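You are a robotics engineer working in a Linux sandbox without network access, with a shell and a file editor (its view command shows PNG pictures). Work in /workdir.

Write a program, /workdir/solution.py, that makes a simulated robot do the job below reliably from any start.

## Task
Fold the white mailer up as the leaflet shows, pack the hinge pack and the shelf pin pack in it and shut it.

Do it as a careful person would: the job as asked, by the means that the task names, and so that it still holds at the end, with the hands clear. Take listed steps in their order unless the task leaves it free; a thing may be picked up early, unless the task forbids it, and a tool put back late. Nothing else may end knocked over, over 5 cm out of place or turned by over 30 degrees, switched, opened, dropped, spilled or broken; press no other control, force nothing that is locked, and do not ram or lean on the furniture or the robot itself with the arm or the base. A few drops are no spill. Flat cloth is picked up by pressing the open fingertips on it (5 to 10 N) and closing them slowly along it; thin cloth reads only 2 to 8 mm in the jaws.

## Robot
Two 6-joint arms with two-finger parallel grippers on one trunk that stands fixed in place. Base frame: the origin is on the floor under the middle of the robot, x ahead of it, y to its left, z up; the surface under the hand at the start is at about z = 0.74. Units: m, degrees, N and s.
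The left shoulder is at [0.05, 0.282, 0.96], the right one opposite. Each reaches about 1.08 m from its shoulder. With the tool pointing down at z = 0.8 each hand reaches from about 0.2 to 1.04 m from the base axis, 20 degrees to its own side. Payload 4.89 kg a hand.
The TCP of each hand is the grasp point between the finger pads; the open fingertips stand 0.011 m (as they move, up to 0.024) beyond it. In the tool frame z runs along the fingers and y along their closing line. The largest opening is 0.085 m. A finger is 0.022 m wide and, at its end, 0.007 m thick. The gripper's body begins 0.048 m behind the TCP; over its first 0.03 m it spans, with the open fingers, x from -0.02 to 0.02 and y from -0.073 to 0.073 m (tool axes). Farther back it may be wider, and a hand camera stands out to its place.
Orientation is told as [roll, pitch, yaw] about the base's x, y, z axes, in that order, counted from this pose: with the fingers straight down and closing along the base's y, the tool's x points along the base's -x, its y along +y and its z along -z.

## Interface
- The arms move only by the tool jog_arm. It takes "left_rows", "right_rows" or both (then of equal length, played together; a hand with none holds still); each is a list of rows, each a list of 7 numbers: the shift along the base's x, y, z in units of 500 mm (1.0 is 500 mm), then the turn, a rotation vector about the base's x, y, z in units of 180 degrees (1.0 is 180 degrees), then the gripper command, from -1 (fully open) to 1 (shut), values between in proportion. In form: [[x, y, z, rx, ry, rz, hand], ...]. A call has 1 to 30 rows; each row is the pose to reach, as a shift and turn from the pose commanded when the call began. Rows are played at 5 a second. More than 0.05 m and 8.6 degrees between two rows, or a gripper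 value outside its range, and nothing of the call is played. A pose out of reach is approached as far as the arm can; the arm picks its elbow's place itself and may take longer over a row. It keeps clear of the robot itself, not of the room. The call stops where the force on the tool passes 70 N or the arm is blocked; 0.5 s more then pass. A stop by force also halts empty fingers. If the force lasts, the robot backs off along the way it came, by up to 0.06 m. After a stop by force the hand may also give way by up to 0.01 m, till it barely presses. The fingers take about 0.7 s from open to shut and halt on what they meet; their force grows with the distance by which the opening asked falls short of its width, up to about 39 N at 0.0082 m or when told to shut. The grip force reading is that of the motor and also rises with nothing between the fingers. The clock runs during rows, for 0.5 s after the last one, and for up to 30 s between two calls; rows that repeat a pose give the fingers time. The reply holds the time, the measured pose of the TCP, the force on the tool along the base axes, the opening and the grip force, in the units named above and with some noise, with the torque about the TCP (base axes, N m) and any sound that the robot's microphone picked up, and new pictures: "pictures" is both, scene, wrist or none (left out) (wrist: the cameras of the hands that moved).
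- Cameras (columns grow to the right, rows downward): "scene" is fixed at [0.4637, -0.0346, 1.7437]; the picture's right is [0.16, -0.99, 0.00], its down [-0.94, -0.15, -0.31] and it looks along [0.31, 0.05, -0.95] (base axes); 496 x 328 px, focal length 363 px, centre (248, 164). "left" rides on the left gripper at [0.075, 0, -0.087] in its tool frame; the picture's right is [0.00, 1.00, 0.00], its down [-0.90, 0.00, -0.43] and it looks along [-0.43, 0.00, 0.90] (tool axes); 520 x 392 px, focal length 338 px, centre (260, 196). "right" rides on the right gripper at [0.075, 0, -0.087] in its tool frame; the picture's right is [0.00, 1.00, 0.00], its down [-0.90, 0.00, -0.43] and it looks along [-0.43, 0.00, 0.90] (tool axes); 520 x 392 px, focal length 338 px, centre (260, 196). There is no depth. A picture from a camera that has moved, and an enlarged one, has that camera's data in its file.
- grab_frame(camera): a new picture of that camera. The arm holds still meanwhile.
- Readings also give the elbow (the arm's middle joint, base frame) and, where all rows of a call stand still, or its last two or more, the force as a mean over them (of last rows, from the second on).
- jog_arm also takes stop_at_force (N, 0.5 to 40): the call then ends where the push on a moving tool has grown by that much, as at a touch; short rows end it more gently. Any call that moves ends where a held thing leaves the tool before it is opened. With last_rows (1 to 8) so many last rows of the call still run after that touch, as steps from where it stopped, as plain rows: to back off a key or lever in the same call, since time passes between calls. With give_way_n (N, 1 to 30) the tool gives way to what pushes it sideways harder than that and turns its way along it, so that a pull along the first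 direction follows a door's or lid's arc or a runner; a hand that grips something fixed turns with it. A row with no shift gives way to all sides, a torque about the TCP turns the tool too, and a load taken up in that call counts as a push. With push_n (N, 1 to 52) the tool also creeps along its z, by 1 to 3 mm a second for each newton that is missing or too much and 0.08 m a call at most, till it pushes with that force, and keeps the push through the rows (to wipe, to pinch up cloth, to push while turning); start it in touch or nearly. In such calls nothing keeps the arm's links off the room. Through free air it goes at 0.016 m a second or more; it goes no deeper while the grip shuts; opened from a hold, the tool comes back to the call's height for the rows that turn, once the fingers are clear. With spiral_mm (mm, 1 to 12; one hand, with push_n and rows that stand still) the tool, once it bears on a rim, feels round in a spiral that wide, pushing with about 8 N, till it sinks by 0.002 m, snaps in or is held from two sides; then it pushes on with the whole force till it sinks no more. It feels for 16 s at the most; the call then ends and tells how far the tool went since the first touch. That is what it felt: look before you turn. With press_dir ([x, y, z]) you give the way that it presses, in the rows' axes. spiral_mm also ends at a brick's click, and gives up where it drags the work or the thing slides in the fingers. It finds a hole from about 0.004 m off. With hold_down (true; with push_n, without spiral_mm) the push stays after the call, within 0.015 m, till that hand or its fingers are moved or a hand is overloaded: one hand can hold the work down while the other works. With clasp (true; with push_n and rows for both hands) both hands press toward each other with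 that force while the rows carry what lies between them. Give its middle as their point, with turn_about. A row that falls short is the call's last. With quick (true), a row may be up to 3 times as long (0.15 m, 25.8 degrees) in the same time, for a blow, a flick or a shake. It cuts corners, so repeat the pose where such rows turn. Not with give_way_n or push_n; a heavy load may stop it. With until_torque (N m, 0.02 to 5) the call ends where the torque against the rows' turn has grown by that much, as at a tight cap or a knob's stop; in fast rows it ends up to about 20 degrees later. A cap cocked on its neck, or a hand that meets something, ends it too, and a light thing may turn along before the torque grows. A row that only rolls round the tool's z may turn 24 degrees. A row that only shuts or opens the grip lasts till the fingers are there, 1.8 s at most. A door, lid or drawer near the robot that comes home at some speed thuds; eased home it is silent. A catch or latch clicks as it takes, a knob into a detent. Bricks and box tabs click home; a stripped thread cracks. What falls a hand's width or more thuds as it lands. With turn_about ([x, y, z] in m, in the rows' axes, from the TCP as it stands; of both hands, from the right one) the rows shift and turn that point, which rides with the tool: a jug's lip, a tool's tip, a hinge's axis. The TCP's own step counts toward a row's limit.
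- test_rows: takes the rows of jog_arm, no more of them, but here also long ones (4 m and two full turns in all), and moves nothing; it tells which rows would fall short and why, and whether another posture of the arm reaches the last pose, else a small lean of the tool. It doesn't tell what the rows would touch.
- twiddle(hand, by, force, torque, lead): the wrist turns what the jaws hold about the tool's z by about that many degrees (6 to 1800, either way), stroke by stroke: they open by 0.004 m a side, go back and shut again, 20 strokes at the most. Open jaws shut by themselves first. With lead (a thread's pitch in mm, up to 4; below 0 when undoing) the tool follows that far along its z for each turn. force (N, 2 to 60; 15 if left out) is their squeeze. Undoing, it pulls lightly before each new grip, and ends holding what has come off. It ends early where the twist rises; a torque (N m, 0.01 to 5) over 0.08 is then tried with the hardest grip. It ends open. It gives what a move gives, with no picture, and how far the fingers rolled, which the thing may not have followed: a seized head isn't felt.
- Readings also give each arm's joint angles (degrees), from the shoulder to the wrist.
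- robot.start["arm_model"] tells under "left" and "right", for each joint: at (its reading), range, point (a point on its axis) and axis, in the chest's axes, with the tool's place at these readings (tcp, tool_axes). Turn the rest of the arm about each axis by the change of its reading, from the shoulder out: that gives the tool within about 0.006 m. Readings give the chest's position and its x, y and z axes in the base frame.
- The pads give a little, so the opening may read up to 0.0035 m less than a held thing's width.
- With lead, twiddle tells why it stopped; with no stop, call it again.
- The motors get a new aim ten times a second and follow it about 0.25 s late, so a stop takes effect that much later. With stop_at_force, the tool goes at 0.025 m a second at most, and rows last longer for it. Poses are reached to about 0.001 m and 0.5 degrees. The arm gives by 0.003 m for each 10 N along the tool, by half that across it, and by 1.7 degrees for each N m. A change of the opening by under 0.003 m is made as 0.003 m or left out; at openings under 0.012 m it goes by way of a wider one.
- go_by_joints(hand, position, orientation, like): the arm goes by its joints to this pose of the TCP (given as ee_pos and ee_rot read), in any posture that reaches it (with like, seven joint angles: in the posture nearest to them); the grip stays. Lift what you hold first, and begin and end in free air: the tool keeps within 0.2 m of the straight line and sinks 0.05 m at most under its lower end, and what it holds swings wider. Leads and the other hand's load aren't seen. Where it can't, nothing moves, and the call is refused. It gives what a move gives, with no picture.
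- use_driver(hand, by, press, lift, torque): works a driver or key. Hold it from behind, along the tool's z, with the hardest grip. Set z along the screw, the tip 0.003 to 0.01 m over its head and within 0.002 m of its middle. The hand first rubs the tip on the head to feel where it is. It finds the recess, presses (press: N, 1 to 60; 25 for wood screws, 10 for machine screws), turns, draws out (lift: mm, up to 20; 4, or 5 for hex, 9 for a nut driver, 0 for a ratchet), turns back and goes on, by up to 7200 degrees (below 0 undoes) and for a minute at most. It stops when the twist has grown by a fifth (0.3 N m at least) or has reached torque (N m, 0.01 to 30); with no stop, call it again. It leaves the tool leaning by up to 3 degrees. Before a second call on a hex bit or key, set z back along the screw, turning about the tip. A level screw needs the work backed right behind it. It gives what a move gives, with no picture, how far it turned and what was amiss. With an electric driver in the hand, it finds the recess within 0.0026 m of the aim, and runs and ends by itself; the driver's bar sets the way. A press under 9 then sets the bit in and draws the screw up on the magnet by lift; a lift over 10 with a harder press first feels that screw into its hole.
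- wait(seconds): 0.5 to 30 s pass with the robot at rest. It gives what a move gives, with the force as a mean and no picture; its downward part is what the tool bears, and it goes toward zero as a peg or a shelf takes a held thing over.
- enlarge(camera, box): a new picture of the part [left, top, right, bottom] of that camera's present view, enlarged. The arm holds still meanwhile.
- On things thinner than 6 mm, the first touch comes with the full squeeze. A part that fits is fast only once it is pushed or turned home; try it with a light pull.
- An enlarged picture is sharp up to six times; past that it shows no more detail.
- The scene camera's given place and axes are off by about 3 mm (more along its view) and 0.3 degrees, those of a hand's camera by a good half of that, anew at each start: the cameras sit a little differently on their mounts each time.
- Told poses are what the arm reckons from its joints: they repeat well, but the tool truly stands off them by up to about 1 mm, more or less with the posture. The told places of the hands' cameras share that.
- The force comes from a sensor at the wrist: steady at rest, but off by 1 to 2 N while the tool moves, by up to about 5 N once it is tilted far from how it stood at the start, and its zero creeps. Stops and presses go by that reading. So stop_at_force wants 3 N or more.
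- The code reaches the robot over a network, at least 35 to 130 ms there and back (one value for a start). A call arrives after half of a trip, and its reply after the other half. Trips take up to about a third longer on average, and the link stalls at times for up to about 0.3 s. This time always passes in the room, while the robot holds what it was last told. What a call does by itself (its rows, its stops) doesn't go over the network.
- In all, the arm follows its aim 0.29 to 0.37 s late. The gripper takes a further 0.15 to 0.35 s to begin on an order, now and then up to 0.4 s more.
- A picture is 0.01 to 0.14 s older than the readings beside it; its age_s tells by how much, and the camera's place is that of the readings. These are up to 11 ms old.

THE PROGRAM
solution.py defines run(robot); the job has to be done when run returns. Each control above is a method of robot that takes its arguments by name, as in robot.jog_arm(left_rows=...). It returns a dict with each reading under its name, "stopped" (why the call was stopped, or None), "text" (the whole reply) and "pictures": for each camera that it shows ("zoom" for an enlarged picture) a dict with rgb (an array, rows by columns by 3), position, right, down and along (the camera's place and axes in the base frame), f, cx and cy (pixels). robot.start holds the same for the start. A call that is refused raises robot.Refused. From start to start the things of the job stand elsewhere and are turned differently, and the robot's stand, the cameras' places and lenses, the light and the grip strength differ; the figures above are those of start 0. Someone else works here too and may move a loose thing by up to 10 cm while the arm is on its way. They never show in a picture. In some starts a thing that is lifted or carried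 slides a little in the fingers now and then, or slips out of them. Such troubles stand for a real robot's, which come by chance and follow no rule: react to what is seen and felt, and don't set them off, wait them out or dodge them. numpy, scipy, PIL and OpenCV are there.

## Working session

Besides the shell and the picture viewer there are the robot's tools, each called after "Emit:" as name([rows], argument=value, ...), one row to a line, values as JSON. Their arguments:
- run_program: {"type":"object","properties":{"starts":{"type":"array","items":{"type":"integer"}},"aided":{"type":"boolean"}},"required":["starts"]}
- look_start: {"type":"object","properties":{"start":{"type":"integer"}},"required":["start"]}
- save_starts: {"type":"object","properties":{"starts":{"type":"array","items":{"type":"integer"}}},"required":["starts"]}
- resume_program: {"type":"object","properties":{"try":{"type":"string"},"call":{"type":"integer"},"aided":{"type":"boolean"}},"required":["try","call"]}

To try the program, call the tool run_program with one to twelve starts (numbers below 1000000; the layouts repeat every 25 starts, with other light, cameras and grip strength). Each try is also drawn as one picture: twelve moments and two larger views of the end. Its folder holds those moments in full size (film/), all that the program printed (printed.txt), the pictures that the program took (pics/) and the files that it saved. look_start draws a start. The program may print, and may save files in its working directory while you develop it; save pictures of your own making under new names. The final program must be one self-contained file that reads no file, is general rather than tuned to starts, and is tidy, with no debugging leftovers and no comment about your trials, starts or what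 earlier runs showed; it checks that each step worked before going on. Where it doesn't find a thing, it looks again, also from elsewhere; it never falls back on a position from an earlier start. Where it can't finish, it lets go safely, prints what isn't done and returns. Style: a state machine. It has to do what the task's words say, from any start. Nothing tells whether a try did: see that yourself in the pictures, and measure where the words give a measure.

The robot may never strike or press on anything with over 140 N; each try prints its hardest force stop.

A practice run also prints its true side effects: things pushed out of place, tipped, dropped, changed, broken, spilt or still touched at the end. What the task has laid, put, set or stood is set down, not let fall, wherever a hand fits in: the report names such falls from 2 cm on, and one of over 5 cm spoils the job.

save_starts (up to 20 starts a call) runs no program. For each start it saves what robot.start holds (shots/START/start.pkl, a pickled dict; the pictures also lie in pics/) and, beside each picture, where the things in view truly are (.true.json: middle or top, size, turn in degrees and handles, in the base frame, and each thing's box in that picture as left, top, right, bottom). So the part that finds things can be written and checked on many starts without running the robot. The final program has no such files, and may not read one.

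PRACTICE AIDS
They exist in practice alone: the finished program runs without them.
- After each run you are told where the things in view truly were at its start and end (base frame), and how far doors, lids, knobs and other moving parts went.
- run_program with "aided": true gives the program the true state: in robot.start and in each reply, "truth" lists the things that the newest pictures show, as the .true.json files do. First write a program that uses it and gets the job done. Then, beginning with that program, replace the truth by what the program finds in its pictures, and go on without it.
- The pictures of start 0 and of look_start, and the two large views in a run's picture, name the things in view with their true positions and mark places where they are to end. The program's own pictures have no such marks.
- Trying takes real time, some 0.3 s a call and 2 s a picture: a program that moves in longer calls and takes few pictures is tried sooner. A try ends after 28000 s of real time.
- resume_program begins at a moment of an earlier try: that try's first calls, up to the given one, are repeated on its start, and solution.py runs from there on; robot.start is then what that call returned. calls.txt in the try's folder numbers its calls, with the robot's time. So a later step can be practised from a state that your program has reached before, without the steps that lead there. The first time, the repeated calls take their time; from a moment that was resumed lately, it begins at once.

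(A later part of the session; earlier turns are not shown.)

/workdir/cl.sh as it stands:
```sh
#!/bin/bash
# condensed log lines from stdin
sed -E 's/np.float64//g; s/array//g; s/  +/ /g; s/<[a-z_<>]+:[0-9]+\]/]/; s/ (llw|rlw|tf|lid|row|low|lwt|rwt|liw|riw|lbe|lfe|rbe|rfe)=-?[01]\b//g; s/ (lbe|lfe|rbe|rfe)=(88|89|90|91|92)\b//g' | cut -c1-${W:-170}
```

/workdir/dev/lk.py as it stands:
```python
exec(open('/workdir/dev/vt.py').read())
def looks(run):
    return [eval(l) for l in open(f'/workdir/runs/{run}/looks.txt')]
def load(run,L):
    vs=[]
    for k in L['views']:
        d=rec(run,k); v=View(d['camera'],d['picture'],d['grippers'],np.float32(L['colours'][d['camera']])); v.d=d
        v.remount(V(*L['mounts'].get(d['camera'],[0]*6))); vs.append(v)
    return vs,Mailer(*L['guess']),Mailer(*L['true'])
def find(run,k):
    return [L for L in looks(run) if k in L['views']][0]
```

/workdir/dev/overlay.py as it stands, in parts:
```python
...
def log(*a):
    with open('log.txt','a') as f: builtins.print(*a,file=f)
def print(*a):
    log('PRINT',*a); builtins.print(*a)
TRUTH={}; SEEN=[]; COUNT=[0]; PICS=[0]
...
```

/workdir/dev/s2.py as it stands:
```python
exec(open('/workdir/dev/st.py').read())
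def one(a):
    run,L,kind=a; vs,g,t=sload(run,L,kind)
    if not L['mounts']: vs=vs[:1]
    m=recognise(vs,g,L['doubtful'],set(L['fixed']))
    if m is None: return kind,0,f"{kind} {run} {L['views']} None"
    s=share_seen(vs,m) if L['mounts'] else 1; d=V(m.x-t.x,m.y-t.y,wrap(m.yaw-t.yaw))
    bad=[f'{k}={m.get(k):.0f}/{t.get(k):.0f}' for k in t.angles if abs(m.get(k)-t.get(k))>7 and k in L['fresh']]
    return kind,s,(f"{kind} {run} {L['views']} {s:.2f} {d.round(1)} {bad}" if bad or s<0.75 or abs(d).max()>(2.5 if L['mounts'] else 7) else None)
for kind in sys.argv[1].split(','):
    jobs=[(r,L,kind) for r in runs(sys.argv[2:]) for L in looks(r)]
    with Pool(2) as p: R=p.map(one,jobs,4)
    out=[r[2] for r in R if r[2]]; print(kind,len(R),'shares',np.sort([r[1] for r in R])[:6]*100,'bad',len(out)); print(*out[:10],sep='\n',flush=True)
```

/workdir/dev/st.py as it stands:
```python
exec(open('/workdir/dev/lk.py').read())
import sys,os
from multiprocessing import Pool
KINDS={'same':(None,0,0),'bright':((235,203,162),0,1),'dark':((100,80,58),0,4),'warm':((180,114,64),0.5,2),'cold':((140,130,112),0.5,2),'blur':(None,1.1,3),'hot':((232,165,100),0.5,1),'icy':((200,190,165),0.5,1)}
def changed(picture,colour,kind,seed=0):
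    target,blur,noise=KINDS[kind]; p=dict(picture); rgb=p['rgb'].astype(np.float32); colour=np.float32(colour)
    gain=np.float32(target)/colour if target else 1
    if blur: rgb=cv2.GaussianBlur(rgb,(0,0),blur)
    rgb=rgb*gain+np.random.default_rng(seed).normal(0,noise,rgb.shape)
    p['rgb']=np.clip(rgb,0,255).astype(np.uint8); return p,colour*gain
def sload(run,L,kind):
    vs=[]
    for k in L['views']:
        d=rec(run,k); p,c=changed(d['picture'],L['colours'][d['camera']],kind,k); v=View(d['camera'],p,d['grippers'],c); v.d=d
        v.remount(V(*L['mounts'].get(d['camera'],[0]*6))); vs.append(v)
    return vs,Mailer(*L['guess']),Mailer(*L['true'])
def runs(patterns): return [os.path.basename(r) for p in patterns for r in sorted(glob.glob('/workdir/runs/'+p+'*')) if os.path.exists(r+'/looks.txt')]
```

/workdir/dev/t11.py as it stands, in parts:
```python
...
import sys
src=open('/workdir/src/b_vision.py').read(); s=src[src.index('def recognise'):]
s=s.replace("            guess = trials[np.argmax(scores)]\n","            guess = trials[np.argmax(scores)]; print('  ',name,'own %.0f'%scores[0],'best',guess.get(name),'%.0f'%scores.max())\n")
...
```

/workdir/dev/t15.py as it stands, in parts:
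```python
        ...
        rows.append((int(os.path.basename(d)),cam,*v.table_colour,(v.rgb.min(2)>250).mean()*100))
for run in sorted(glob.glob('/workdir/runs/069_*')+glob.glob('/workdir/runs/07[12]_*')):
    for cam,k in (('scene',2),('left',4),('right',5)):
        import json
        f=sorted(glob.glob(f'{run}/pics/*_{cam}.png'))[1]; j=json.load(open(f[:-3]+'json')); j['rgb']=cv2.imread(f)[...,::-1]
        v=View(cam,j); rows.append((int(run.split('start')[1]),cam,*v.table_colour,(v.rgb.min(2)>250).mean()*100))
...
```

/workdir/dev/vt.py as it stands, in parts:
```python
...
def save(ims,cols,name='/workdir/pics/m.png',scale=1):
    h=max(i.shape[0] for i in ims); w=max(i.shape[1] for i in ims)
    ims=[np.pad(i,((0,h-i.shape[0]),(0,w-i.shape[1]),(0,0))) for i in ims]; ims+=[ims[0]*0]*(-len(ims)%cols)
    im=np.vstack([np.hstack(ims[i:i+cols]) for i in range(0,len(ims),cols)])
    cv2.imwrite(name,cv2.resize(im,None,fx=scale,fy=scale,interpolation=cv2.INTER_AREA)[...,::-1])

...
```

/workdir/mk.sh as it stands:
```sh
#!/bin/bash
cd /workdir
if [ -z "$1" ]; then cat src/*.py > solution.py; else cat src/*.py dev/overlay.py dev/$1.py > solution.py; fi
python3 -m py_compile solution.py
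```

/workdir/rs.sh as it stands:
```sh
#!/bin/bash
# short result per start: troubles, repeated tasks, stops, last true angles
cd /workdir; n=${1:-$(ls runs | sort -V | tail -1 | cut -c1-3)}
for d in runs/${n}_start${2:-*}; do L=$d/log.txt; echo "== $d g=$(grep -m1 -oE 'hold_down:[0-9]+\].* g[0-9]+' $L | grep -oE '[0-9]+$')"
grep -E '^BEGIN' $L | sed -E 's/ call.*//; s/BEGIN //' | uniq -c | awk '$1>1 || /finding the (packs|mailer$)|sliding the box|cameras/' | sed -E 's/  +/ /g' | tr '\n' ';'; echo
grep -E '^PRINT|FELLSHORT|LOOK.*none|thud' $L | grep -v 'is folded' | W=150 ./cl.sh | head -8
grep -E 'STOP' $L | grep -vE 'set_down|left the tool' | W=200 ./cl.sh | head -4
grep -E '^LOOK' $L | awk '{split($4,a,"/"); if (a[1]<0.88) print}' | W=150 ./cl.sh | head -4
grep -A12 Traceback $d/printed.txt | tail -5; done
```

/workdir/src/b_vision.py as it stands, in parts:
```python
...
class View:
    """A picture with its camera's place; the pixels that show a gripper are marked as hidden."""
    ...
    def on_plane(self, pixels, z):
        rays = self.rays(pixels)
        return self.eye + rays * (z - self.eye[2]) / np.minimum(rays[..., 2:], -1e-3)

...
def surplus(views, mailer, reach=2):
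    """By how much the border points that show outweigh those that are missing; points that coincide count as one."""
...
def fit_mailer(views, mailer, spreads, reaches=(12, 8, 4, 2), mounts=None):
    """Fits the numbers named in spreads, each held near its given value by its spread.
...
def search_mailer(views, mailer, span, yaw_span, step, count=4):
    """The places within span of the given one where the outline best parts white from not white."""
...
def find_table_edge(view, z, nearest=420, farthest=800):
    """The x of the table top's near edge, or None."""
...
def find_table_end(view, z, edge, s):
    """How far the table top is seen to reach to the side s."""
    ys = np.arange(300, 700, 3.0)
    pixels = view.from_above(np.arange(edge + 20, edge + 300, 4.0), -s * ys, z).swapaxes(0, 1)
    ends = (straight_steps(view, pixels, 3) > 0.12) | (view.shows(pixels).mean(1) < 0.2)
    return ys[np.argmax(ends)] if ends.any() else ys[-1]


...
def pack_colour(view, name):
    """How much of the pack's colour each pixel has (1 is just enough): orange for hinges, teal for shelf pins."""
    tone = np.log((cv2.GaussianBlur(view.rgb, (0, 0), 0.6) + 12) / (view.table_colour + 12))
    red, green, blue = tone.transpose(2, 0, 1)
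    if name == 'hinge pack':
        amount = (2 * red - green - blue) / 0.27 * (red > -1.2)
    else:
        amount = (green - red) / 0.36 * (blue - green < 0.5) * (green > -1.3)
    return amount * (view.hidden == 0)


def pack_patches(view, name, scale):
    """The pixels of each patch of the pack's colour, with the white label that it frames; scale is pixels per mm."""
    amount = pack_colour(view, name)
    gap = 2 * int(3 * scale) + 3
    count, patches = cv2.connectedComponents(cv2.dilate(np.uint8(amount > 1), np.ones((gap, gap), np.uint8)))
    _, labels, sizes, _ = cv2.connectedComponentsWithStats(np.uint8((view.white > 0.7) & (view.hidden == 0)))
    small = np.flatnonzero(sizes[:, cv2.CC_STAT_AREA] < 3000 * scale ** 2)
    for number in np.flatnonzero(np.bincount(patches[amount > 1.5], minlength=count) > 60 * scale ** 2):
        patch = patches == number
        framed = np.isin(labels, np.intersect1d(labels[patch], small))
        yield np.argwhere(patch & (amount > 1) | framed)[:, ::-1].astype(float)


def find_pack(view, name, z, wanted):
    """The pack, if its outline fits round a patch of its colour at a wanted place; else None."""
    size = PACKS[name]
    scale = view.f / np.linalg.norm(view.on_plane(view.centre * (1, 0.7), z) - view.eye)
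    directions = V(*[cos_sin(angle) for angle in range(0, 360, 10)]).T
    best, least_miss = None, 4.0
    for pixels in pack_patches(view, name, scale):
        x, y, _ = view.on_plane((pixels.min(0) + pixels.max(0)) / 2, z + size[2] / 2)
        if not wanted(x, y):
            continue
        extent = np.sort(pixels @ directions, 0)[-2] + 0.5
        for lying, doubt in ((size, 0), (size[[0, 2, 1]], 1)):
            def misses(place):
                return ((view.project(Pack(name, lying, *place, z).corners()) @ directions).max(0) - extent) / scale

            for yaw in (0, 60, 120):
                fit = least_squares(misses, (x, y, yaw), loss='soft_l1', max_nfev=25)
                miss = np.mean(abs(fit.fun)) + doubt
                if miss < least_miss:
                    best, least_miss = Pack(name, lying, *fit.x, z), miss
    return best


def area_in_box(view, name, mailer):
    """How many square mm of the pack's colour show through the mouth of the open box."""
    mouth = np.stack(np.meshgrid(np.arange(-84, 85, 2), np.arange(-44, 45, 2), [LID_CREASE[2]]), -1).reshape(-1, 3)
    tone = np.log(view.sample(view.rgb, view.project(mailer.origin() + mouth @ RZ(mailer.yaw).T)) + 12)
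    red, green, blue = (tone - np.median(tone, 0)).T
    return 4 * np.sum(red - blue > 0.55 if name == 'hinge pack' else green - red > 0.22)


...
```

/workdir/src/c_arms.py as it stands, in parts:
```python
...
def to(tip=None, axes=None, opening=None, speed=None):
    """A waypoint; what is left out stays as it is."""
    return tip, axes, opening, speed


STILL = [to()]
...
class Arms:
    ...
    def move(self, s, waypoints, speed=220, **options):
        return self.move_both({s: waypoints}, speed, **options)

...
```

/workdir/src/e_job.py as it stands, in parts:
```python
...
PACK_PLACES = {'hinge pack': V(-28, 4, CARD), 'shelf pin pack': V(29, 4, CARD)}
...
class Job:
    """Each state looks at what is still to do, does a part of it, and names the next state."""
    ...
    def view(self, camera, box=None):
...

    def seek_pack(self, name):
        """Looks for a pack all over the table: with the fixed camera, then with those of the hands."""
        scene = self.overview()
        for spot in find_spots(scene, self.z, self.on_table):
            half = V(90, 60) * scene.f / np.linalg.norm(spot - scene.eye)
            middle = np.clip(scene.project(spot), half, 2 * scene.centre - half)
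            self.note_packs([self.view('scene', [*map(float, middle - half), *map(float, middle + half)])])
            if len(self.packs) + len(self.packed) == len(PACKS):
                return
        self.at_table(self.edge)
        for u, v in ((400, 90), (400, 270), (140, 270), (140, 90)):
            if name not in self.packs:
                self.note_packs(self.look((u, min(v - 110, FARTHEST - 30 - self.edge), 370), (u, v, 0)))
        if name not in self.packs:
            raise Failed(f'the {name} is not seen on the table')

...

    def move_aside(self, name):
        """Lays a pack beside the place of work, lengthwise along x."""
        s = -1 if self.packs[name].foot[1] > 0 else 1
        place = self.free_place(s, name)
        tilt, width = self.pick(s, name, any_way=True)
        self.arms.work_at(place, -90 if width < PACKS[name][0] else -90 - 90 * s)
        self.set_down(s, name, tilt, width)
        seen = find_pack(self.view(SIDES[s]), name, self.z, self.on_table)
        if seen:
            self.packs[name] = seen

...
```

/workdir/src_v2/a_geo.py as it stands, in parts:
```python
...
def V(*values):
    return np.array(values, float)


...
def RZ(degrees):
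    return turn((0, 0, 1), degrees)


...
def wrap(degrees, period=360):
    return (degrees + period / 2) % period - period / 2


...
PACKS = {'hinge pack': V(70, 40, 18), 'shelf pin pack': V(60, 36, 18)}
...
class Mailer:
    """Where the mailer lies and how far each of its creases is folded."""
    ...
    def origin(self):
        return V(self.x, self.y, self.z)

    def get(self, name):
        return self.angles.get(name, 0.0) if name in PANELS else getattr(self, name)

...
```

```bash
cd /workdir && time python3 dev/s2.py dark,cold,blur,hot,icy 068_start7 070
```

```text
dark 117 shares [85.7 88.8 89.1 89.5 90.  90.5] bad 4
dark 070_start1008 [29, 30] 0.91 [-0.   2.8  0. ] []
dark 070_start1008 [33, 34] 0.91 [0.  2.7 0.2] []
dark 070_start1008 [35, 36] 0.86 [-0.5  2.8 -0.8] []
dark 070_start1014 [56, 57] 0.89 [ 0.6  2.6 -0.6] []
cold 117 shares [86.  86.4 86.5 88.7 88.9 89.4] bad 7
cold 068_start77 [52, 53] 0.92 [-0.4  2.7 -0. ] []
cold 068_start78 [40, 41] 0.91 [-1.   2.5 -0.4] []
cold 068_start78 [48, 49] 0.92 [ 0.4  2.6 -0.5] []
cold 070_start1008 [29, 30] 0.90 [-0.3  2.9  0.1] []
cold 070_start1008 [33, 34] 0.91 [-0.2  2.7  0.3] []
cold 070_start1008 [35, 36] 0.86 [-0.7  2.6 -0.7] []
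cold 070_start1014 [56, 57] 0.87 [ 1.1  2.9 -0.9] []
blur 117 shares [84.8 85.7 86.6 87.  87.7 88.6] bad 8
blur 068_start75 [49, 50] 0.90 [-0.2  2.8 -0.2] []
blur 068_start77 [52, 53] 0.92 [-0.5  2.7 -0.2] []
blur 068_start78 [40, 41] 0.90 [-1.1  2.5 -0.3] []
blur 068_start78 [48, 49] 0.88 [ 0.1  2.6 -0.5] []
blur 070_start1008 [29, 30] 0.89 [-0.3  2.8  0. ] []
blur 070_start1008 [33, 34] 0.89 [-0.1  2.6  0.3] []
blur 070_start1014 [44, 45] 0.87 [-0.6  2.7 -0.8] []
blur 070_start1014 [56, 57] 0.85 [ 0.9  2.9 -0.9] []
hot 117 shares [84.7 85.3 87.9 88.2 88.5 88.8] bad 3
hot 068_start76 [20, 21] 0.98 [ 2.5 -0.5  0.4] []
hot 070_start1014 [40, 41] 0.89 [-0.3 -0.3 -0.1] ['left front ear=81/89']
hot 070_start1014 [56, 57] 0.85 [ 0.3  2.5 -0.6] []
icy 117 shares [73.1 75.  75.3 76.8 77.2 77.4] bad 14
icy 068_start75 [47, 48] 0.77 [ 0.7  1.3 -0.1] ['tuck flap=70/61']
icy 068_start75 [49, 50] 0.83 [ 0.   3.2 -0.1] []
icy 068_start76 [44, 45] 0.83 [ 0.9  1.3 -0.5] ['right lid wing=71/94']
icy 068_start77 [36, 37] 0.93 [-1.1  0.3  0.5] ['right outer wall=97/90']
icy 068_start77 [52, 53] 0.85 [ 0.8  5.5 -0.3] ['right lid wing=68/94']
icy 068_start78 [32, 33] 0.92 [-0.6  0.8  0.1] ['right outer wall=97/90']
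icy 068_start78 [48, 49] 0.79 [ 1.6  3.6 -0.4] []
icy 070_start1008 [17, 18] 0.73 [0.7 2.  0.4] []
icy 070_start1008 [25, 26] 0.91 [-0.3  0.1  0.7] ['right outer wall=98/90']
icy 070_start1008 [29, 30] 0.81 [-0.1  3.2  0.1] []
real	8m18.391s
user	16m19.901s
sys	0m2.096s
```

```bash
cd /workdir && cat > dev/s3.py <<'E'
exec(open('/workdir/dev/st.py').read())
def sv(run,k,kind,cols,mounts=None):
    d=rec(run,k); p,c=changed(d['picture'],cols[d['camera']],kind,k)
    v=View(d['camera'],p,d['grippers'],None if k<4 else c); v.d=d; return v
def one(a):
    run,kinds=a; Ls=looks(run); cols=Ls[0]['colours']; out=[]; ref=None
    if any(not rec(run,k)['camera']==c for k,c in ((1,'scene'),(2,'left'),(3,'right'))): return []
    n=len(glob.glob(f'/workdir/runs/{run}/**/v*.pkl',recursive=True)); recs={k:rec(run,k) for k in range(1,n+1)}
    for kind in ['same']+kinds:
        sc,l,r=(sv(run,k,kind,cols) for k in (1,2,3))
        e0=find_table_edge(sc,740); 
        if e0 is None: out.append(f'{kind} {run} no scene edge'); e0=ref[0]
        es=[find_table_edge(v,740,e0-70,e0+80) or 0 for v in (l,r)]
        e=ref[1] if ref else np.mean(es)
        ends=[find_table_end(v,740,e,s) for v,s in ((l,-1),(r,1))]
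        t=sc.d['known']['']; guesses=search_mailer([sc],Mailer(760,0,-90),300,180,14)
        guesses=[fit_mailer([sc],g,{'x':20,'y':20,'yaw':10},(6,3,2)) for g in guesses]; b=max(guesses,key=lambda g:surplus([sc],g))
        err=np.hypot(b.x-1000*t['centre'][0],b.y-1000*t['centre'][1])
        if err>15 or surplus([sc],b)<30: out.append(f'{kind} {run} mailer {err:.0f} {surplus([sc],b):.0f}')
        if ref is None: ref=(e0,e,ends); out.append(('ref',e0-e,es[0]-es[1],*ends))
        if abs(e0-e)>14 or max(abs(x-e) for x in es)>4 or max(abs(V(*ends)-ref[2]))>10: out.append(f'{kind} {run} edge {V(e0,*es)-e} ends {V(*ends)} {V(*ref[2])}')
        for k,d in recs.items():
            w=' '.join(d['where'])
            if k in (2,3) or 'pick' in w or 'seek_pack' in w and d['control']=='enlarge' or 'move_aside' in w:
                v=sv(run,k,kind,cols)
                for name in PACKS:
                    t=d['known'].get(name)
                    if t is None: continue
                    p=find_pack(v,name,740,lambda x,y:e<x<e+560 and -ref[2][1]<y<ref[2][0])
                    er=None if p is None else max(np.hypot(*(p.foot[:2]-1000*V(*t['centre'][:2]))),abs(wrap(p.yaw-t['yaw'],180)))
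                    if kind=='same': d[name]=er
                    elif d[name] is not None and (er is None or er>d[name]+3) or d[name] is None and er is not None and er>10: out.append(f"{kind} {run} {k} {w[:14]} {name} {er and round(er,1)} was {d[name] and round(d[name],1)}")
        for L in Ls:
            if len(L['fixed'])>=12 and abs(L['true'][4].get('lid',0))<20 and not L['guess'][4].get('right lid wing'):
                vs,g,t=sload(run,L,kind)
                for name in PACKS:
                    a=max(area_in_box(v,name,t) for v in vs); c=vs[1].d['known'].get(name)
                    if kind=='same': L[name]=a
                    if 30<a<250 or (a>100)!=(L[name]>100): out.append(f"{kind} {run} {L['views']} area {name} {a} was {L[name]}")
    return out
with Pool(2) as p: R=[x for r in p.map(one,[(r,sys.argv[1].split(',')) for r in runs(sys.argv[2:])],1) for x in r]
A=np.array([x[1:] for x in R if x[0]=='ref']); print(len(A),A.min(0),A.max(0))
out=sorted(x for x in R if x[0]!='ref'); print(len(out),*out[:45],sep='\n')
E
time python3 dev/s3.py bright,warm,dark,cold,hot,icy 068 070
```

```text
10 [ -6.9   0.  495.  492. ] [  2.    5.5 690.  699. ]
13
bright 070_start1008 2 view:1027 _v:1 hinge pack 10.0 was 5.0
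bright 070_start1008 3 view:1027 _v:1 shelf pin pack 5.3 was 2.0
hot 068_start78 2 view:1027 _v:1 hinge pack None was 0.6
hot 070_start1008 2 view:1027 _v:1 hinge pack 11.8 was 5.0
hot 070_start1008 edge [-51.8   1.4  -1.5] ends [495. 699.] [495. 699.]
icy 068_start79 mailer 6 16
icy 068_start81 mailer 6 20
icy 068_start82 mailer 7 -13
icy 068_start82 no scene edge
icy 070_start1008 3 view:1027 _v:1 shelf pin pack 5.6 was 2.0
icy 070_start1008 mailer 2 -5
warm 068_start79 [49, 50] area shelf pin pack 368 was 0
warm 068_start82 3 view:1027 _v:1 shelf pin pack 7.2 was 4.0
real	1m0.183s
user	1m42.468s
sys	0m12.393s
```

```bash
cd /workdir && python3 - <<'E'
def sub(p,a,b):
    s=open(p).read(); assert s.count(a)==1,(p,a,s.count(a)); open(p,'w').write(s.replace(a,b))
sub('src/b_vision.py',"""    return 4 * np.sum(red - blue > 0.55 if name == 'hinge pack' else green - red > 0.22)
""","""    if name == 'hinge pack':
        return 4 * np.sum((red - blue > 0.55) & (blue < -0.2))
    return 4 * np.sum((green - red > 0.22) & (red < -0.1))
""")
sub('dev/s3.py',"""if k in (2,3) or 'pick' in w or 'seek_pack' in w and d['control']=='enlarge' or 'move_aside' in w:""","""if k>1 and k not in seen and (d['camera']!='scene' or d['control']=='enlarge'):""")
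sub('dev/s3.py',"""out=[]; ref=None""","""out=[]; ref=None; seen={k for L in Ls for k in L['views']}""")
sub('dev/s3.py',"""{k} {w[:14]} {name}""","""{k} {name}""")
sub('dev/s3.py',"""                    if 30<a<250""","""                    out.append(('area',name,L[name]>100,a))
                    if 30<a<250""")
sub('dev/s3.py',"""out=sorted(x for x in R if x[0]!='ref')""","""print([(n,b,np.percentile([x[3] for x in R if x[:3]==('area',n,b)],[0,50,100])) for n in PACKS for b in (False,True)])
out=sorted(x for x in R if isinstance(x,str))""")
E
time python3 dev/s3.py bright,warm,dark,cold,hot,icy,blur 067 068 070
```

```text
17 [ -6.9  -3.4 492.  489. ] [  8.1   5.5 699.  699. ]Traceback (most recent call last):
  File "/workdir/dev/s3.py", line 44, in <module>
    print([(n,b,np.percentile([x[3] for x in R if x[:3]==('area',n,b)],[0,50,100])) for n in PACKS for b in (False,True)])
                ~~~~~~~~~~~~~^^^^^^^^^^^^^^^^^^^^^^^^^^^^^^^^^^^^^^^^^^^^^^^^^^^^^
    return _quantile_unchecked(
        a, q, axis, out, overwrite_input, method, keepdims, weights)
    return _ureduce(a,
                    func=_quantile_ureduce_func,
    ...<5 lines>...
                    overwrite_input=overwrite_input,
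                    method=method)
    r = func(a, **kwargs)
    result = _quantile(arr,
                       quantiles=q,
    ...<2 lines>...
                       out=out,
                       weights=wgt)
    slices_having_nans = np.isnan(arr[-1, ...])
                                  ~~~^^^^^^^^^
IndexError: index -1 is out of bounds for axis 0 with size 0

real	2m32.449s
user	4m27.724s
sys	0m17.440s
```

```bash
cd /workdir && sed -i "s/if len(L\['fixed'\])>=12 and/if 'left inner wall' in L['fixed'] and/" dev/s3.py && time python3 dev/s3.py bright,warm,dark,cold,hot,icy,blur 067 068 070
```

```text
17 [ -6.9  -3.4 492.  489. ] [  8.1   5.5 699.  699. ]
[('hinge pack', False, array([0., 0., 0.])), ('hinge pack', True, array([288., 676., 988.])), ('shelf pin pack', False, array([0., 0., 8.])), ('shelf pin pack', True, array([464., 616., 832.]))]
33
blur 068_start81 10 hinge pack None was 6.2
blur 070_start1008 3 shelf pin pack 5.4 was 2.0
bright 067_start43 5 hinge pack None was 1.8
bright 070_start1008 2 hinge pack 10.0 was 5.0
bright 070_start1008 3 shelf pin pack 5.3 was 2.0
cold 070_start1014 5 hinge pack 4.4 was 1.3
dark 067_start46 5 hinge pack None was 2.5
dark 067_start48 37 hinge pack 7.9 was 2.5
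dark 067_start48 6 hinge pack None was 2.4
dark 068_start76 30 hinge pack None was 2.6
dark 068_start76 31 hinge pack 24.3 was 2.5
dark 068_start76 7 hinge pack None was 2.6
dark 068_start77 10 hinge pack None was 1.3
dark 068_start77 5 hinge pack None was 2.1
dark 070_start1008 5 hinge pack None was 2.7
dark 070_start1014 4 hinge pack 4.8 was 1.4
dark 070_start1014 42 hinge pack 14.0 was 3.0
dark 070_start1014 43 hinge pack 16.6 was 3.1
dark 070_start1014 5 hinge pack None was 1.3
hot 067_start44 edge [-220.7 -650.6 -650.6] ends [492. 699.] [492. 699.]
hot 068_start78 2 hinge pack None was 0.6
hot 070_start1008 2 hinge pack 11.8 was 5.0
hot 070_start1008 edge [-51.8   1.4  -1.5] ends [495. 699.] [495. 699.]
icy 067_start48 mailer 16 8
icy 067_start49 mailer 13 -19
icy 067_start49 no scene edge
icy 068_start79 mailer 6 16
icy 068_start81 mailer 6 20
icy 068_start82 mailer 7 -13
icy 068_start82 no scene edge
icy 070_start1008 3 shelf pin pack 5.6 was 2.0
icy 070_start1008 mailer 2 -5
warm 068_start82 3 shelf pin pack 7.2 was 4.0
real	2m45.624s
user	4m52.704s
sys	0m17.249s
```

```bash
cd /workdir && cat > dev/s4.py <<'E'
exec(open('/workdir/dev/st.py').read())
ims=[]
for kind,run,k in (('dark','068_start77',5),('dark','070_start1014',43),('bright','067_start43',5),('hot','068_start78',2)):
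    cols=looks(run)[0]['colours']; d=rec(run,k); p,c=changed(d['picture'],cols[d['camera']],kind,k); v=View(d['camera'],p,d['grippers'],c)
    a=pack_colour(v,'hinge pack'); im=v.rgb.astype(np.uint8); m=im.copy(); m[v.white>0.7]=(0,200,200); m[a>1]=(0,0,255); m[a>1.5]=(255,0,255); ims+=[im,m]
save(ims,4,scale=0.75)
# real grain
import json
out=[]
for run in sorted(glob.glob('/workdir/runs/069_*')+glob.glob('/workdir/runs/07[12]_*')):
    for cam in ('left','right'):
        f=sorted(glob.glob(f'{run}/pics/*_{cam}.png'))[1]; rgb=cv2.imread(f)[70:200,150:370,::-1].astype(np.float32)
        t=np.log(rgb+12); q=2*t[...,0]-t[...,1]-t[...,2]; h=cv2.GaussianBlur(q,(0,0),0.6)-cv2.GaussianBlur(q,(0,0),4); out.append(np.median(abs(h))*1.48)
print(np.percentile(out,[0,50,90,100])*100)
rgb=ims[0][20:100,20:200].astype(np.float32); t=np.log(rgb+12); q=2*t[...,0]-t[...,1]-t[...,2]; h=cv2.GaussianBlur(q,(0,0),0.6)-cv2.GaussianBlur(q,(0,0),4); print(np.median(abs(h))*148)
E
python3 dev/s4.py
```

```text
[0.8 1.1 1.6 1.7]
5.312216
```

View /workdir/pics/m.png

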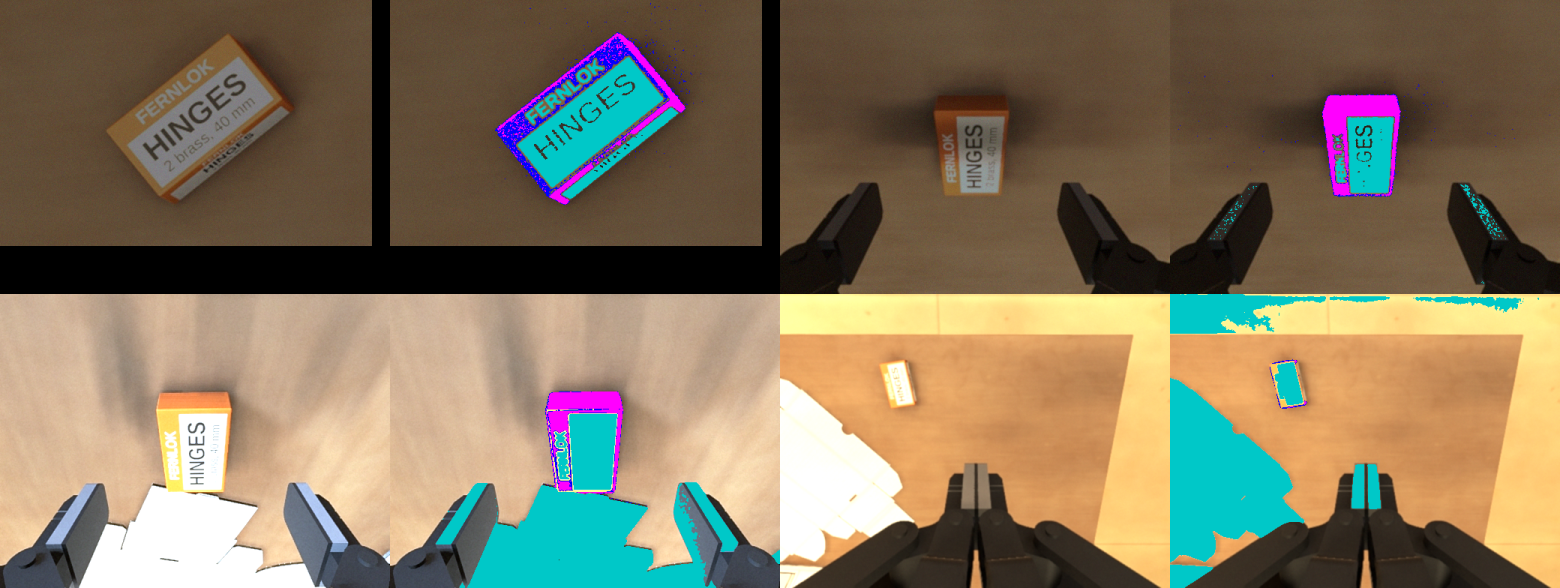

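```bash
cd /workdir && python3 - <<'E'
def sub(p,a,b):
    s=open(p).read(); assert s.count(a)==1,(p,a,s.count(a)); open(p,'w').write(s.replace(a,b))
b='src/b_vision.py'
sub(b,'''    """The pixels of each patch of the pack's colour, with the white label that it frames; scale is pixels per mm."""''',
'''    """The pixels of each patch of the pack's colour, with and without its white label; scale is pixels per mm."""''')
sub(b,'''        yield np.argwhere(patch & (amount > 1) | framed)[:, ::-1].astype(float)
''','''        for label in (framed, False):
            yield np.argwhere(patch & (amount > 1) | label)[:, ::-1].astype(float)
''')
sub('dev/st.py',"'dark':((100,80,58),0,4)","'dark':((105,84,60),0,1.3)")
E
cat > dev/s5.py <<'E'
exec(open('/workdir/dev/st.py').read())
new=pack_patches
def old(*a): return list(new(*a))[::2]
def one(run):
    global pack_patches
    Ls=looks(run); cols=Ls[0]['colours']; seen={k for L in Ls for k in L['views']}; out=[]
    n=len(glob.glob(f'/workdir/runs/{run}/**/v*.pkl',recursive=True))
    for k in range(2,n+1):
        d=rec(run,k)
        if k in seen or d['camera']=='scene' and d['control']!='enlarge': continue
        for kind in sys.argv[1].split(','):
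            p,c=changed(d['picture'],cols[d['camera']],kind,k); v=View(d['camera'],p,d['grippers'],c)
            for name in PACKS:
                t=d['known'].get(name); r=[]
                if t is None: continue
                for pack_patches in (old,new):
                    q=find_pack(v,name,740,lambda x,y:np.hypot(x-1000*t['centre'][0],y-1000*t['centre'][1])<150)
                    r.append(-1 if q is None else max(np.hypot(*(q.foot[:2]-1000*V(*t['centre'][:2]))),abs(wrap(q.yaw-t['yaw'],180))))
                out.append((kind,run,k,name,*r))
    return out
with Pool(2) as p: R=[x for r in p.map(one,runs(sys.argv[2:]),1) for x in r]
A=np.array([r[4:] for r in R]); both=(A>=0).all(1); print(len(A),(A>=0).sum(0),np.percentile(A[both],[50,90,99,100],axis=0).T)
for r in R:
    if (r[4]<0)!=(r[5]<0) or abs(r[4]-r[5])>2.5: print(*r[:4],V(*r[4:]))
E
time python3 dev/s5.py same,bright,dark,hot 067 068 070 | head -40
```

```text
2392 [812 812] [[ 2.8  5.4  7.8 16.9]
 [ 2.8  5.4  7.8 16.9]]
real	0m51.897s
user	1m35.201s
sys	0m1.298s
```

```bash
cd /workdir && cat > dev/s6.py <<'E'
exec(open('/workdir/dev/st.py').read())
kind,run,k='bright','067_start43',5
cols=looks(run)[0]['colours']; d=rec(run,k); p,c=changed(d['picture'],cols[d['camera']],kind,k); v=View(d['camera'],p,d['grippers'],c)
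scale = v.f / np.linalg.norm(v.on_plane(v.centre * (1, 0.7), 740) - v.eye); print(scale)
for px in pack_patches(v,'hinge pack',scale): print(len(px),px.min(0),px.max(0))
q=find_pack(v,'hinge pack',740,lambda x,y:True); print(q and (q.foot,q.yaw),d['known']['hinge pack']['centre'],d['known']['hinge pack']['yaw'])
E
python3 dev/s6.py; sed -n '/^def pack_patches/,/^def find_pack/p' src/b_vision.py
```

```text
2.209709091890161
11462 [205. 130.] [341. 282.]
5036 [205. 130.] [341. 282.]
None [0.733, 0.225, 0.749] 97.0
def pack_patches(view, name, scale):
    """The pixels of each patch of the pack's colour, with and without its white label; scale is pixels per mm."""
    amount = pack_colour(view, name)
    gap = 2 * int(3 * scale) + 3
    count, patches = cv2.connectedComponents(cv2.dilate(np.uint8(amount > 1), np.ones((gap, gap), np.uint8)))
    _, labels, sizes, _ = cv2.connectedComponentsWithStats(np.uint8((view.white > 0.7) & (view.hidden == 0)))
    small = np.flatnonzero(sizes[:, cv2.CC_STAT_AREA] < 3000 * scale ** 2)
    for number in np.flatnonzero(np.bincount(patches[amount > 1.5], minlength=count) > 60 * scale ** 2):
        patch = patches == number
        framed = np.isin(labels, np.intersect1d(labels[patch], small))
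        for label in (framed, False):
            yield np.argwhere(patch & (amount > 1) | label)[:, ::-1].astype(float)


def find_pack(view, name, z, wanted):
```

```bash
cd /workdir && python3 - <<'E'
def sub(p,a,b):
    s=open(p).read(); assert s.count(a)==1,(p,a,s.count(a)); open(p,'w').write(s.replace(a,b))
b='src/b_vision.py'
sub(b,'''    """The pixels of each patch of the pack's colour, with and without its white label; scale is pixels per mm."""''',
'''    """The pixels of each patch of the pack's colour, with the white label that it frames; scale is pixels per mm.

    Each comes a second time without thin lines, since the card's cut edges are orange too.
    """''')
sub(b,'''    gap = 2 * int(3 * scale) + 3
    count, patches = cv2.connectedComponents(cv2.dilate(np.uint8(amount > 1), np.ones((gap, gap), np.uint8)))
''','''    gap, line = (np.ones((2 * int(radius * scale) + 3,) * 2, np.uint8) for radius in (3, 1.5))
    count, patches = cv2.connectedComponents(cv2.dilate(np.uint8(amount > 1), gap))
''')
sub(b,'''        for label in (framed, False):
            yield np.argwhere(patch & (amount > 1) | label)[:, ::-1].astype(float)
''','''        whole = np.uint8(patch & (amount > 1) | framed)
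        solid = cv2.morphologyEx(cv2.morphologyEx(whole, cv2.MORPH_CLOSE, line), cv2.MORPH_OPEN, line)
        yield from (np.argwhere(mask)[:, ::-1].astype(float) for mask in (whole, solid) if mask.any())
''')
sub('dev/s5.py',"def old(*a): return list(new(*a))[::2]","exec(re.search(r'def pack_patches.*?\\n\\n\\n',open('/workdir/src_v2/b_vision.py').read(),re.S).group(0)); old=pack_patches")
E
python3 dev/s6.py; time python3 dev/s5.py same,bright,dark,hot 067 068 070 | head -40
```

```text
2.209709091890161
11462 [205. 130.] [341. 282.]
12464 [207. 130.] [309. 265.]
(array([733.3, 223.5, 740. ]), np.float64(97.36956158994663)) [0.733, 0.225, 0.749] 97.0
2392 [812 813] [[ 2.8  5.4  7.8 16.9]
 [ 2.8  5.5  9.8 16.9]]
bright 067_start43 5 hinge pack [-1.   1.5]
same 068_start82 18 hinge pack [ 7.3 11.2]
real	0m46.661s
user	1m24.733s
sys	0m1.434s
```

```bash
cd /workdir && python3 - <<'E'
def sub(p,a,b):
    s=open(p).read(); assert s.count(a)==1,(p,a,s.count(a)); open(p,'w').write(s.replace(a,b))
b='src/b_vision.py'
sub(b,'''    Each comes a second time without thin lines, since the card's cut edges are orange too.
''','''    The card's cut edges are orange too, so each patch comes a second time, trimmed of thin lines.
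''')
sub(b,'''        yield from (np.argwhere(mask)[:, ::-1].astype(float) for mask in (whole, solid) if mask.any())
''','''        for trimmed, mask in enumerate((whole, solid)):
            if mask.sum() > 1:
                yield np.argwhere(mask)[:, ::-1].astype(float), trimmed
''')
sub(b,"    for pixels in pack_patches(view, name, scale):","    for pixels, trimmed in pack_patches(view, name, scale):")
sub(b,"miss = np.mean(abs(fit.fun)) + doubt\n","miss = np.mean(abs(fit.fun)) + doubt + trimmed\n")
sub('dev/s5.py',"old=pack_patches","old=lambda *a,f=pack_patches:[(x,0) for x in f(*a)]")
E
time python3 dev/s5.py same,bright,dark,hot 067 068 070 | head; ./mk.sh vis; cp dev/overlay.py /tmp/; sed -n '70,200p' dev/overlay.py; cat dev/x1.py | head -50
```

```text
2392 [812 813] [[ 2.8  5.4  7.8 16.9]
 [ 2.8  5.4  7.8 16.9]]
bright 067_start43 5 hinge pack [-1.   1.5]
_begin=Job.begin
def _b(self,task,*a,**k):
    JOB[0]=self; log('BEGIN',task,'call',COUNT[0])
    with open(f'state{COUNT[0]:03d}.txt','w') as f: f.write(repr(dump(self)))
    return _begin(self,task,*a,**k)
Job.begin=_b
def dump(j):
    m=j.mailer; L=lambda v:[float(x) for x in v]
    return dict(edge=j.edge and float(j.edge),ends={k:float(v) for k,v in j.ends.items()},colours={k:L(v) for k,v in j.table_colours.items()},mounts={k:L(v) for k,v in j.mounts.items()},
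      mailer=m and (float(m.x),float(m.y),float(m.yaw),float(m.z),{k:float(v) for k,v in m.angles.items()}),packs={k:(L(p.size),*L(p.foot[:2]),float(p.yaw),float(p.foot[2])) for k,p in j.packs.items()},packed=sorted(j.packed),fixed=sorted(j.fixed))
def restore(j,d):
    JOB[0]=j; j.edge=d['edge']; j.ends=d['ends']; j.table_colours={k:np.float32(v) for k,v in d['colours'].items()}; j.mounts={k:V(*v) for k,v in d['mounts'].items()}
    j.mailer=Mailer(*d['mailer']); j.packs={k:Pack(k,V(*p[0]),*p[1:]) for k,p in d['packs'].items()}; j.packed=set(d['packed']); j.fixed=set(d['fixed'])
def run(robot):
    job=Job(robot); restore(job,STATE); arms=job.arms
    job.survey=getattr(job,FIRST)
    if LAST: setattr(job,LAST,None)
    try: job.work()
    except GivenUp as e: print('GIVEN UP',e); job.stand_clear()
real	0m44.047s
user	1m20.821s
sys	0m1.065s
```

Emit:
run_program(starts=[1031], aided=true)

```text
start 1031: the program ran to its end; ended at 548 s after 244 calls; force stops 0; side effects: none; picture: runs/074_start1031/film.png
truly, at the start (base frame, m): white mailer middle [0.799, 0.161, 0.741], turned -156.0 degrees; hinge pack middle [0.676, 0.368, 0.749], turned -108.0 degrees; white mailer inside top [0.801, 0.158, 0.743], turned -156.0 degrees; shelf pin pack middle [0.802, -0.16, 0.749], turned -2.0 degrees; white mailer right lid wing middle [0.764, -0.023, 0.741], turned to 0.0 degrees (shut 90.0, open 0.0); white mailer front wall middle [0.768, 0.233, 0.741], turned to 0.0 degrees (shut 90.0, open 0.0); white mailer right front ear middle [0.661, 0.185, 0.741], turned to -0.0 degrees (shut 90.0, open 0.0); white mailer right back ear middle [0.722, 0.044, 0.741], turned to 0.0 degrees (shut 90.0, open 0.0); white mailer left front ear middle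 [0.876, 0.278, 0.741], turned to -0.0 degrees (shut 90.0, open 0.0); white mailer right inner wall middle [0.631, 0.088, 0.741], turned to 0.0 degrees (shut 90.0, open 0.0); white mailer right wall top middle [0.657, 0.099, 0.741], turned to -0.0 degrees (shut 90.0, open 0.0); white mailer right outer wall middle [0.685, 0.111, 0.741], turned to -0.0 degrees (shut 90.0, open 0.0); white mailer tuck flap middle [0.89, -0.047, 0.741], turned to -0.0 degrees (shut 90.0, open 0.0); white mailer lid middle [0.861, 0.02, 0.741], turned to -0.0 degrees (shut 90.0, open 0.0); white mailer left outer wall middle [0.914, 0.211, 0.741], turned to -0.0 degrees (shut 90.0, open 0.0); white mailer left wall top middle [0.941, 0.223, 0.741], turned to -0.0 degrees (shut 90.0, open 0.0)
truly, at the end (base frame, m): white mailer middle [0.644, -0.004, 0.741], turned -93.0 degrees; white mailer right wall top middle [0.638, -0.099, 0.794], turned to 91.3 degrees (shut 90.0, open 0.0); white mailer lid middle [0.644, -0.004, 0.792], turned to 91.3 degrees (shut 90.0, open 0.0); white mailer right lid wing middle [0.64, -0.089, 0.773], turned to 95.3 degrees (shut 90.0, open 0.0); white mailer right inner wall middle [0.639, -0.096, 0.769], turned to 87.9 degrees (shut 90.0, open 0.0); white mailer right outer wall middle [0.638, -0.103, 0.768], turned to 89.5 degrees (shut 90.0, open 0.0); white mailer left wall top middle [0.649, 0.091, 0.794], turned to 92.5 degrees (shut 90.0, open 0.0); white mailer front wall middle [0.592, -0.001, 0.768], turned to 89.2 degrees (shut 90.0, open 0.0); white mailer tuck flap middle [0.595, -0.002, 0.767], turned to 88.2 degrees (shut 90.0, open 0.0); white mailer left front ear middle [0.619, 0.092, 0.767], turned to 89.4 degrees (shut 90.0, open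 0.0); white mailer back wall middle [0.695, -0.007, 0.768], turned to 91.3 degrees (shut 90.0, open 0.0); white mailer left lid wing middle [0.649, 0.08, 0.773], turned to 96.6 degrees (shut 90.0, open 0.0); white mailer left inner wall middle [0.649, 0.087, 0.769], turned to 86.8 degrees (shut 90.0, open 0.0); white mailer left outer wall middle [0.649, 0.094, 0.768], turned to 89.5 degrees (shut 90.0, open 0.0)
truly, parts that move: white mailer right lid wing turns from 90 (shut) to 0 (open) degrees: 0 at the start, 0 to 163 on the way, 95.3 at the end; white mailer front wall turns from 90 (shut) to 0 (open) degrees: 0 at the start, -2.4 to 150.7 on the way, 89.2 at the end; white mailer right front ear turns from 90 (shut) to 0 (open) degrees: -0 at the start, -43.8 to 165.2 on the way, 89.4 at the end; white mailer right back ear turns from 90 (shut) to 0 (open) degrees: 0 at the start, -6.5 to 159.2 on the way, 89.4 at the end; white mailer left front ear turns from 90 (shut) to 0 (open) degrees: -0 at the start, -43.8 to 164.8 on the way, 89.4 at the end; white mailer right inner wall turns from 90 (shut) to 0 (open) degrees: 0 at the start, 0 to 109.5 on the way, 87.9 at the end; white mailer right wall top turns from 90 (shut) to 0 (open) degrees: -0 at the start, -0 to 98.7 on the way, 91.3 at the end; white mailer right outer wall turns from 90 (shut) to 0 (open) degrees: -0 at the start, -0 to 90.5 on the way, 89.5 at the end
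The mailer is folded, packed and shut.
```

```bash
cd /workdir && ./rs.sh 074; grep -E '^BEGIN' runs/074_start1031/log.txt | tail -7; grep -E '^LOOK' runs/074_start1031/log.txt | tail -12 | cut -c1-140; find runs/074_start1031 -name 'state*' | tail -7
```

```text
== runs/074_start1031 g=
 5 sliding the blank to the edge;
BEGIN folding the side walls call 117
BEGIN packing the hinge pack call 154
BEGIN packing the shelf pin pack call 174
BEGIN folding the right lid wing call 194
BEGIN folding the left lid wing call 206
BEGIN folding the tuck flap call 218
BEGIN shutting the lid call 232
LOOK [17] 1.00/198 err [-0.1  2.   0.1] guess [-0.3  3.   1. ] 
LOOK [21, 22] 0.98/473 err [ 1.8 -0.7 -0.3] guess [ 1.9 -1.9 -0.9] bw=79/79 
LOOK [23, 24] 0.98/575 err [ 1.3  0.3 -0.6] guess [-0.2  2.3  0.7] fw=87/88 lfe=-21/-21 rfe=-19/-21 
LOOK [25, 26] 0.98/591 err [1.5 0.1 0.2] guess [-0.1 -0.7  0.4] rfe=90/92 rbe=90/89 
LOOK [27, 28] 0.98/582 err [ 1.5  0.3 -0.1] guess [-0.1  1.1  0.2] lfe=93/92 lbe=92/92 
LOOK [29, 30] 0.93/584 err [-0.3  0.  -0.1] guess [-2.5 -0.7 -0.1] bw=89/89 fw=90/89 lfe=93/89 row=88/90 low=88/88 
LOOK [33, 34] 0.92/521 err [ 0.   1.4 -0.2] guess [-0.3  0.  -0.1] 
LOOK [37, 38] 0.92/533 err [ 0.2  1.3 -0.3] guess [ 0.   1.4 -0.2] 
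LOOK [39, 40] 0.93/554 err [ 0.6  1.1 -0.1] guess [-1.1  1.3 -0.3] rlw=94/95 
LOOK [41, 42] 0.96/565 err [ 0.7 -0.  -0.3] guess [-0.1  2.1 -0.1] llw=97/97 
LOOK [43, 44] 0.97/595 err [ 0.8 -0.4 -0.6] guess [ 0.9 -0.  -0.3] tf=66/62 
LOOK [45, 46] 0.92/484 err [ 0.4  0.9 -0.3] guess [ 8.8 -0.4  0.4] lid=91/91 tf=88/88 
runs/074_start1031/state101.txt
runs/074_start1031/state218.txt
runs/074_start1031/state085.txt
runs/074_start1031/state005.txt
runs/074_start1031/state061.txt
runs/074_start1031/state154.txt
runs/074_start1031/state174.txt
```

```bash
cd /workdir && cat > dev/drop.py <<'E'
_carry=Job.carry; DONE=[]
def _c(self,s,name,width,waypoints):
    if name==DROP[0] and not DONE and len(waypoints)==2:
        DONE.append(1); tip=waypoints[0][0]+(s*DROP[1]-PACK_PLACES[name][0],-3,0)
        self.arms.move(s,[to(tip)]+STILL*2,150); self.arms.move(s,[to(opening=width+20)]+STILL*4); self.arms.move(s,[to(opening=0)]+STILL*2)
    return _carry(self,s,name,width,waypoints)
Job.carry=_c
_area=area_in_box
def area_in_box(view,name,mailer):
    a=_area(view,name,mailer); t=TRUTH.get(name)
    if t and view.camera=='right': log('AREA',name,a,(1000*V(*t['centre'])-mailer.origin())@RZ(mailer.yaw),round(wrap(t['yaw']-mailer.yaw,180)),t.get('tilt'))
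    return a
E
cat > ds.sh <<'E'
#!/bin/bash
# ds.sh statefile pack u last
cd /workdir; (echo "STATE=$(cat $1)"; echo "FIRST='pack'; LAST='$4'; DROP=('$2',$3)"; cat dev/drop.py dev/x1.py) > dev/x.py; ./mk.sh x
E
chmod +x ds.sh; ./ds.sh runs/074_start1031/state154.txt 'hinge pack' 68 ''
```

```text
(no output)
```

Emit:
resume_program(try="074_start1031", call=154, aided=true)

```text
start 1031: the program crashed; ended at 348 s after 3 calls; force stops 0; side effects: none; picture: runs/075_start1031/film.png
truly, at the start (base frame, m): white mailer middle [0.799, 0.161, 0.741], turned -156.0 degrees; hinge pack middle [0.676, 0.368, 0.749], turned -108.0 degrees; white mailer inside top [0.801, 0.158, 0.743], turned -156.0 degrees; shelf pin pack middle [0.802, -0.16, 0.749], turned -2.0 degrees; white mailer right lid wing middle [0.764, -0.023, 0.741], turned to 0.0 degrees (shut 90.0, open 0.0); white mailer front wall middle [0.768, 0.233, 0.741], turned to 0.0 degrees (shut 90.0, open 0.0); white mailer right front ear middle [0.661, 0.185, 0.741], turned to -0.0 degrees (shut 90.0, open 0.0); white mailer right back ear middle [0.722, 0.044, 0.741], turned to 0.0 degrees (shut 90.0, open 0.0); white mailer left front ear middle [0.876, 0.278, 0.741], turned to -0.0 degrees (shut 90.0, open 0.0); white mailer right inner wall middle [0.631, 0.088, 0.741], turned to 0.0 degrees (shut 90.0, open 0.0); white mailer right wall top middle [0.657, 0.099, 0.741], turned to -0.0 degrees (shut 90.0, open 0.0); white mailer right outer wall middle [0.685, 0.111, 0.741], turned to -0.0 degrees (shut 90.0, open 0.0); white mailer tuck flap middle [0.89, -0.047, 0.741], turned to -0.0 degrees (shut 90.0, open 0.0); white mailer lid middle [0.861, 0.02, 0.741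], turned to -0.0 degrees (shut 90.0, open 0.0); white mailer left outer wall middle [0.914, 0.211, 0.741], turned to -0.0 degrees (shut 90.0, open 0.0); white mailer left wall top middle [0.941, 0.223, 0.741], turned to -0.0 degrees (shut 90.0, open 0.0)
truly, at the end (base frame, m): white mailer middle [0.657, -0.003, 0.741], turned -92.0 degrees; hinge pack middle [0.676, 0.368, 0.749], turned -108.0 degrees; white mailer inside top [0.661, -0.003, 0.743], turned -92.0 degrees; shelf pin pack middle [0.662, -0.384, 0.749], turned -1.0 degrees; white mailer tuck flap middle [0.71, -0.005, 0.917], turned to -0.9 degrees (shut 90.0, open 0.0); white mailer right lid wing middle [0.705, -0.111, 0.845], turned to 0.9 degrees (shut 90.0, open 0.0); white mailer lid middle [0.709, -0.005, 0.844], turned to 0.6 degrees (shut 90.0, open 0.0); white mailer right wall top middle [0.653, -0.098, 0.794], turned to 91.9 degrees (shut 90.0, open 0.0); white mailer right front ear middle [0.624, -0.097, 0.767], turned to 89.4 degrees (shut 90.0, open 0.0); white mailer right inner wall middle [0.654, -0.094, 0.769], turned to 87.3 degrees (shut 90.0, open 0.0); white mailer right outer wall middle [0.653, -0.101, 0.768], turned to 89.5 degrees (shut 90.0, open 0.0); white mailer left lid wing middle [0.713, 0.101, 0.845], turned to 0.5 degrees (shut 90.0, open 0.0); white mailer left wall top middle [0.66, 0.092, 0.794], turned to 93.0 degrees (shut 90.0, open 0.0); white mailer front wall middle [0.605, -0.001, 0.768], turned to 89.1 degrees (shut 90.0, open 0.0); white mailer left front ear middle [0.63, 0.093, 0.767], turned to 89.4 degrees (shut 90.0, open 0.0); white mailer back wall middle [0.709, -0.005, 0.768], turned to 89.1 degrees (shut 90.0, open 0.0)
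truly, parts that move: white mailer right lid wing turns from 90 (shut) to 0 (open) degrees: 0 at the start, 0 to 1.1 on the way, 0.9 at the end; white mailer front wall turns from 90 (shut) to 0 (open) degrees: 0 at the start, -2.4 to 150.7 on the way, 89.1 at the end; white mailer right front ear turns from 90 (shut) to 0 (open) degrees: -0 at the start, -43.8 to 165.2 on the way, 89.4 at the end; white mailer right back ear turns from 90 (shut) to 0 (open) degrees: 0 at the start, -6.5 to 159.2 on the way, 89.4 at the end; white mailer left front ear turns from 90 (shut) to 0 (open) degrees: -0 at the start, -43.8 to 164.8 on the way, 89.4 at the end; white mailer right inner wall turns from 90 (shut) to 0 (open) degrees: 0 at the start, 0 to 109.5 on the way, 87.3 at the end; white mailer right wall top turns from 90 (shut) to 0 (open) degrees: -0 at the start, -0 to 98.7 on the way, 91.9 at the end; white mailer right outer wall turns from 90 (shut) to 0 (open) degrees: -0 at the start, -0 to 90.5 on the way, 89.5 at the end
Traceback (most recent call last):
  File "solution.py", line 1661, in run
    try: job.work()
         ~~~~~~~~^^
  File "solution.py", line 1540, in work
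    following = state()
  File "solution.py", line 1442, in pack
    arms, mailer = self.arms, self.inspect()
                              ~~~~~~~~~~~~^^
  File "solution.py", line 1112, in inspect
    found = recognise(views if self.mounts else [views[attempt]], self.mailer, self.doubtful, self.fixed,
  File "solution.py", line 1621, in recognise
    e,n=agreement(views,m)
        ^^^^^^^^^
NameError: name 'agreement' is not defined
```

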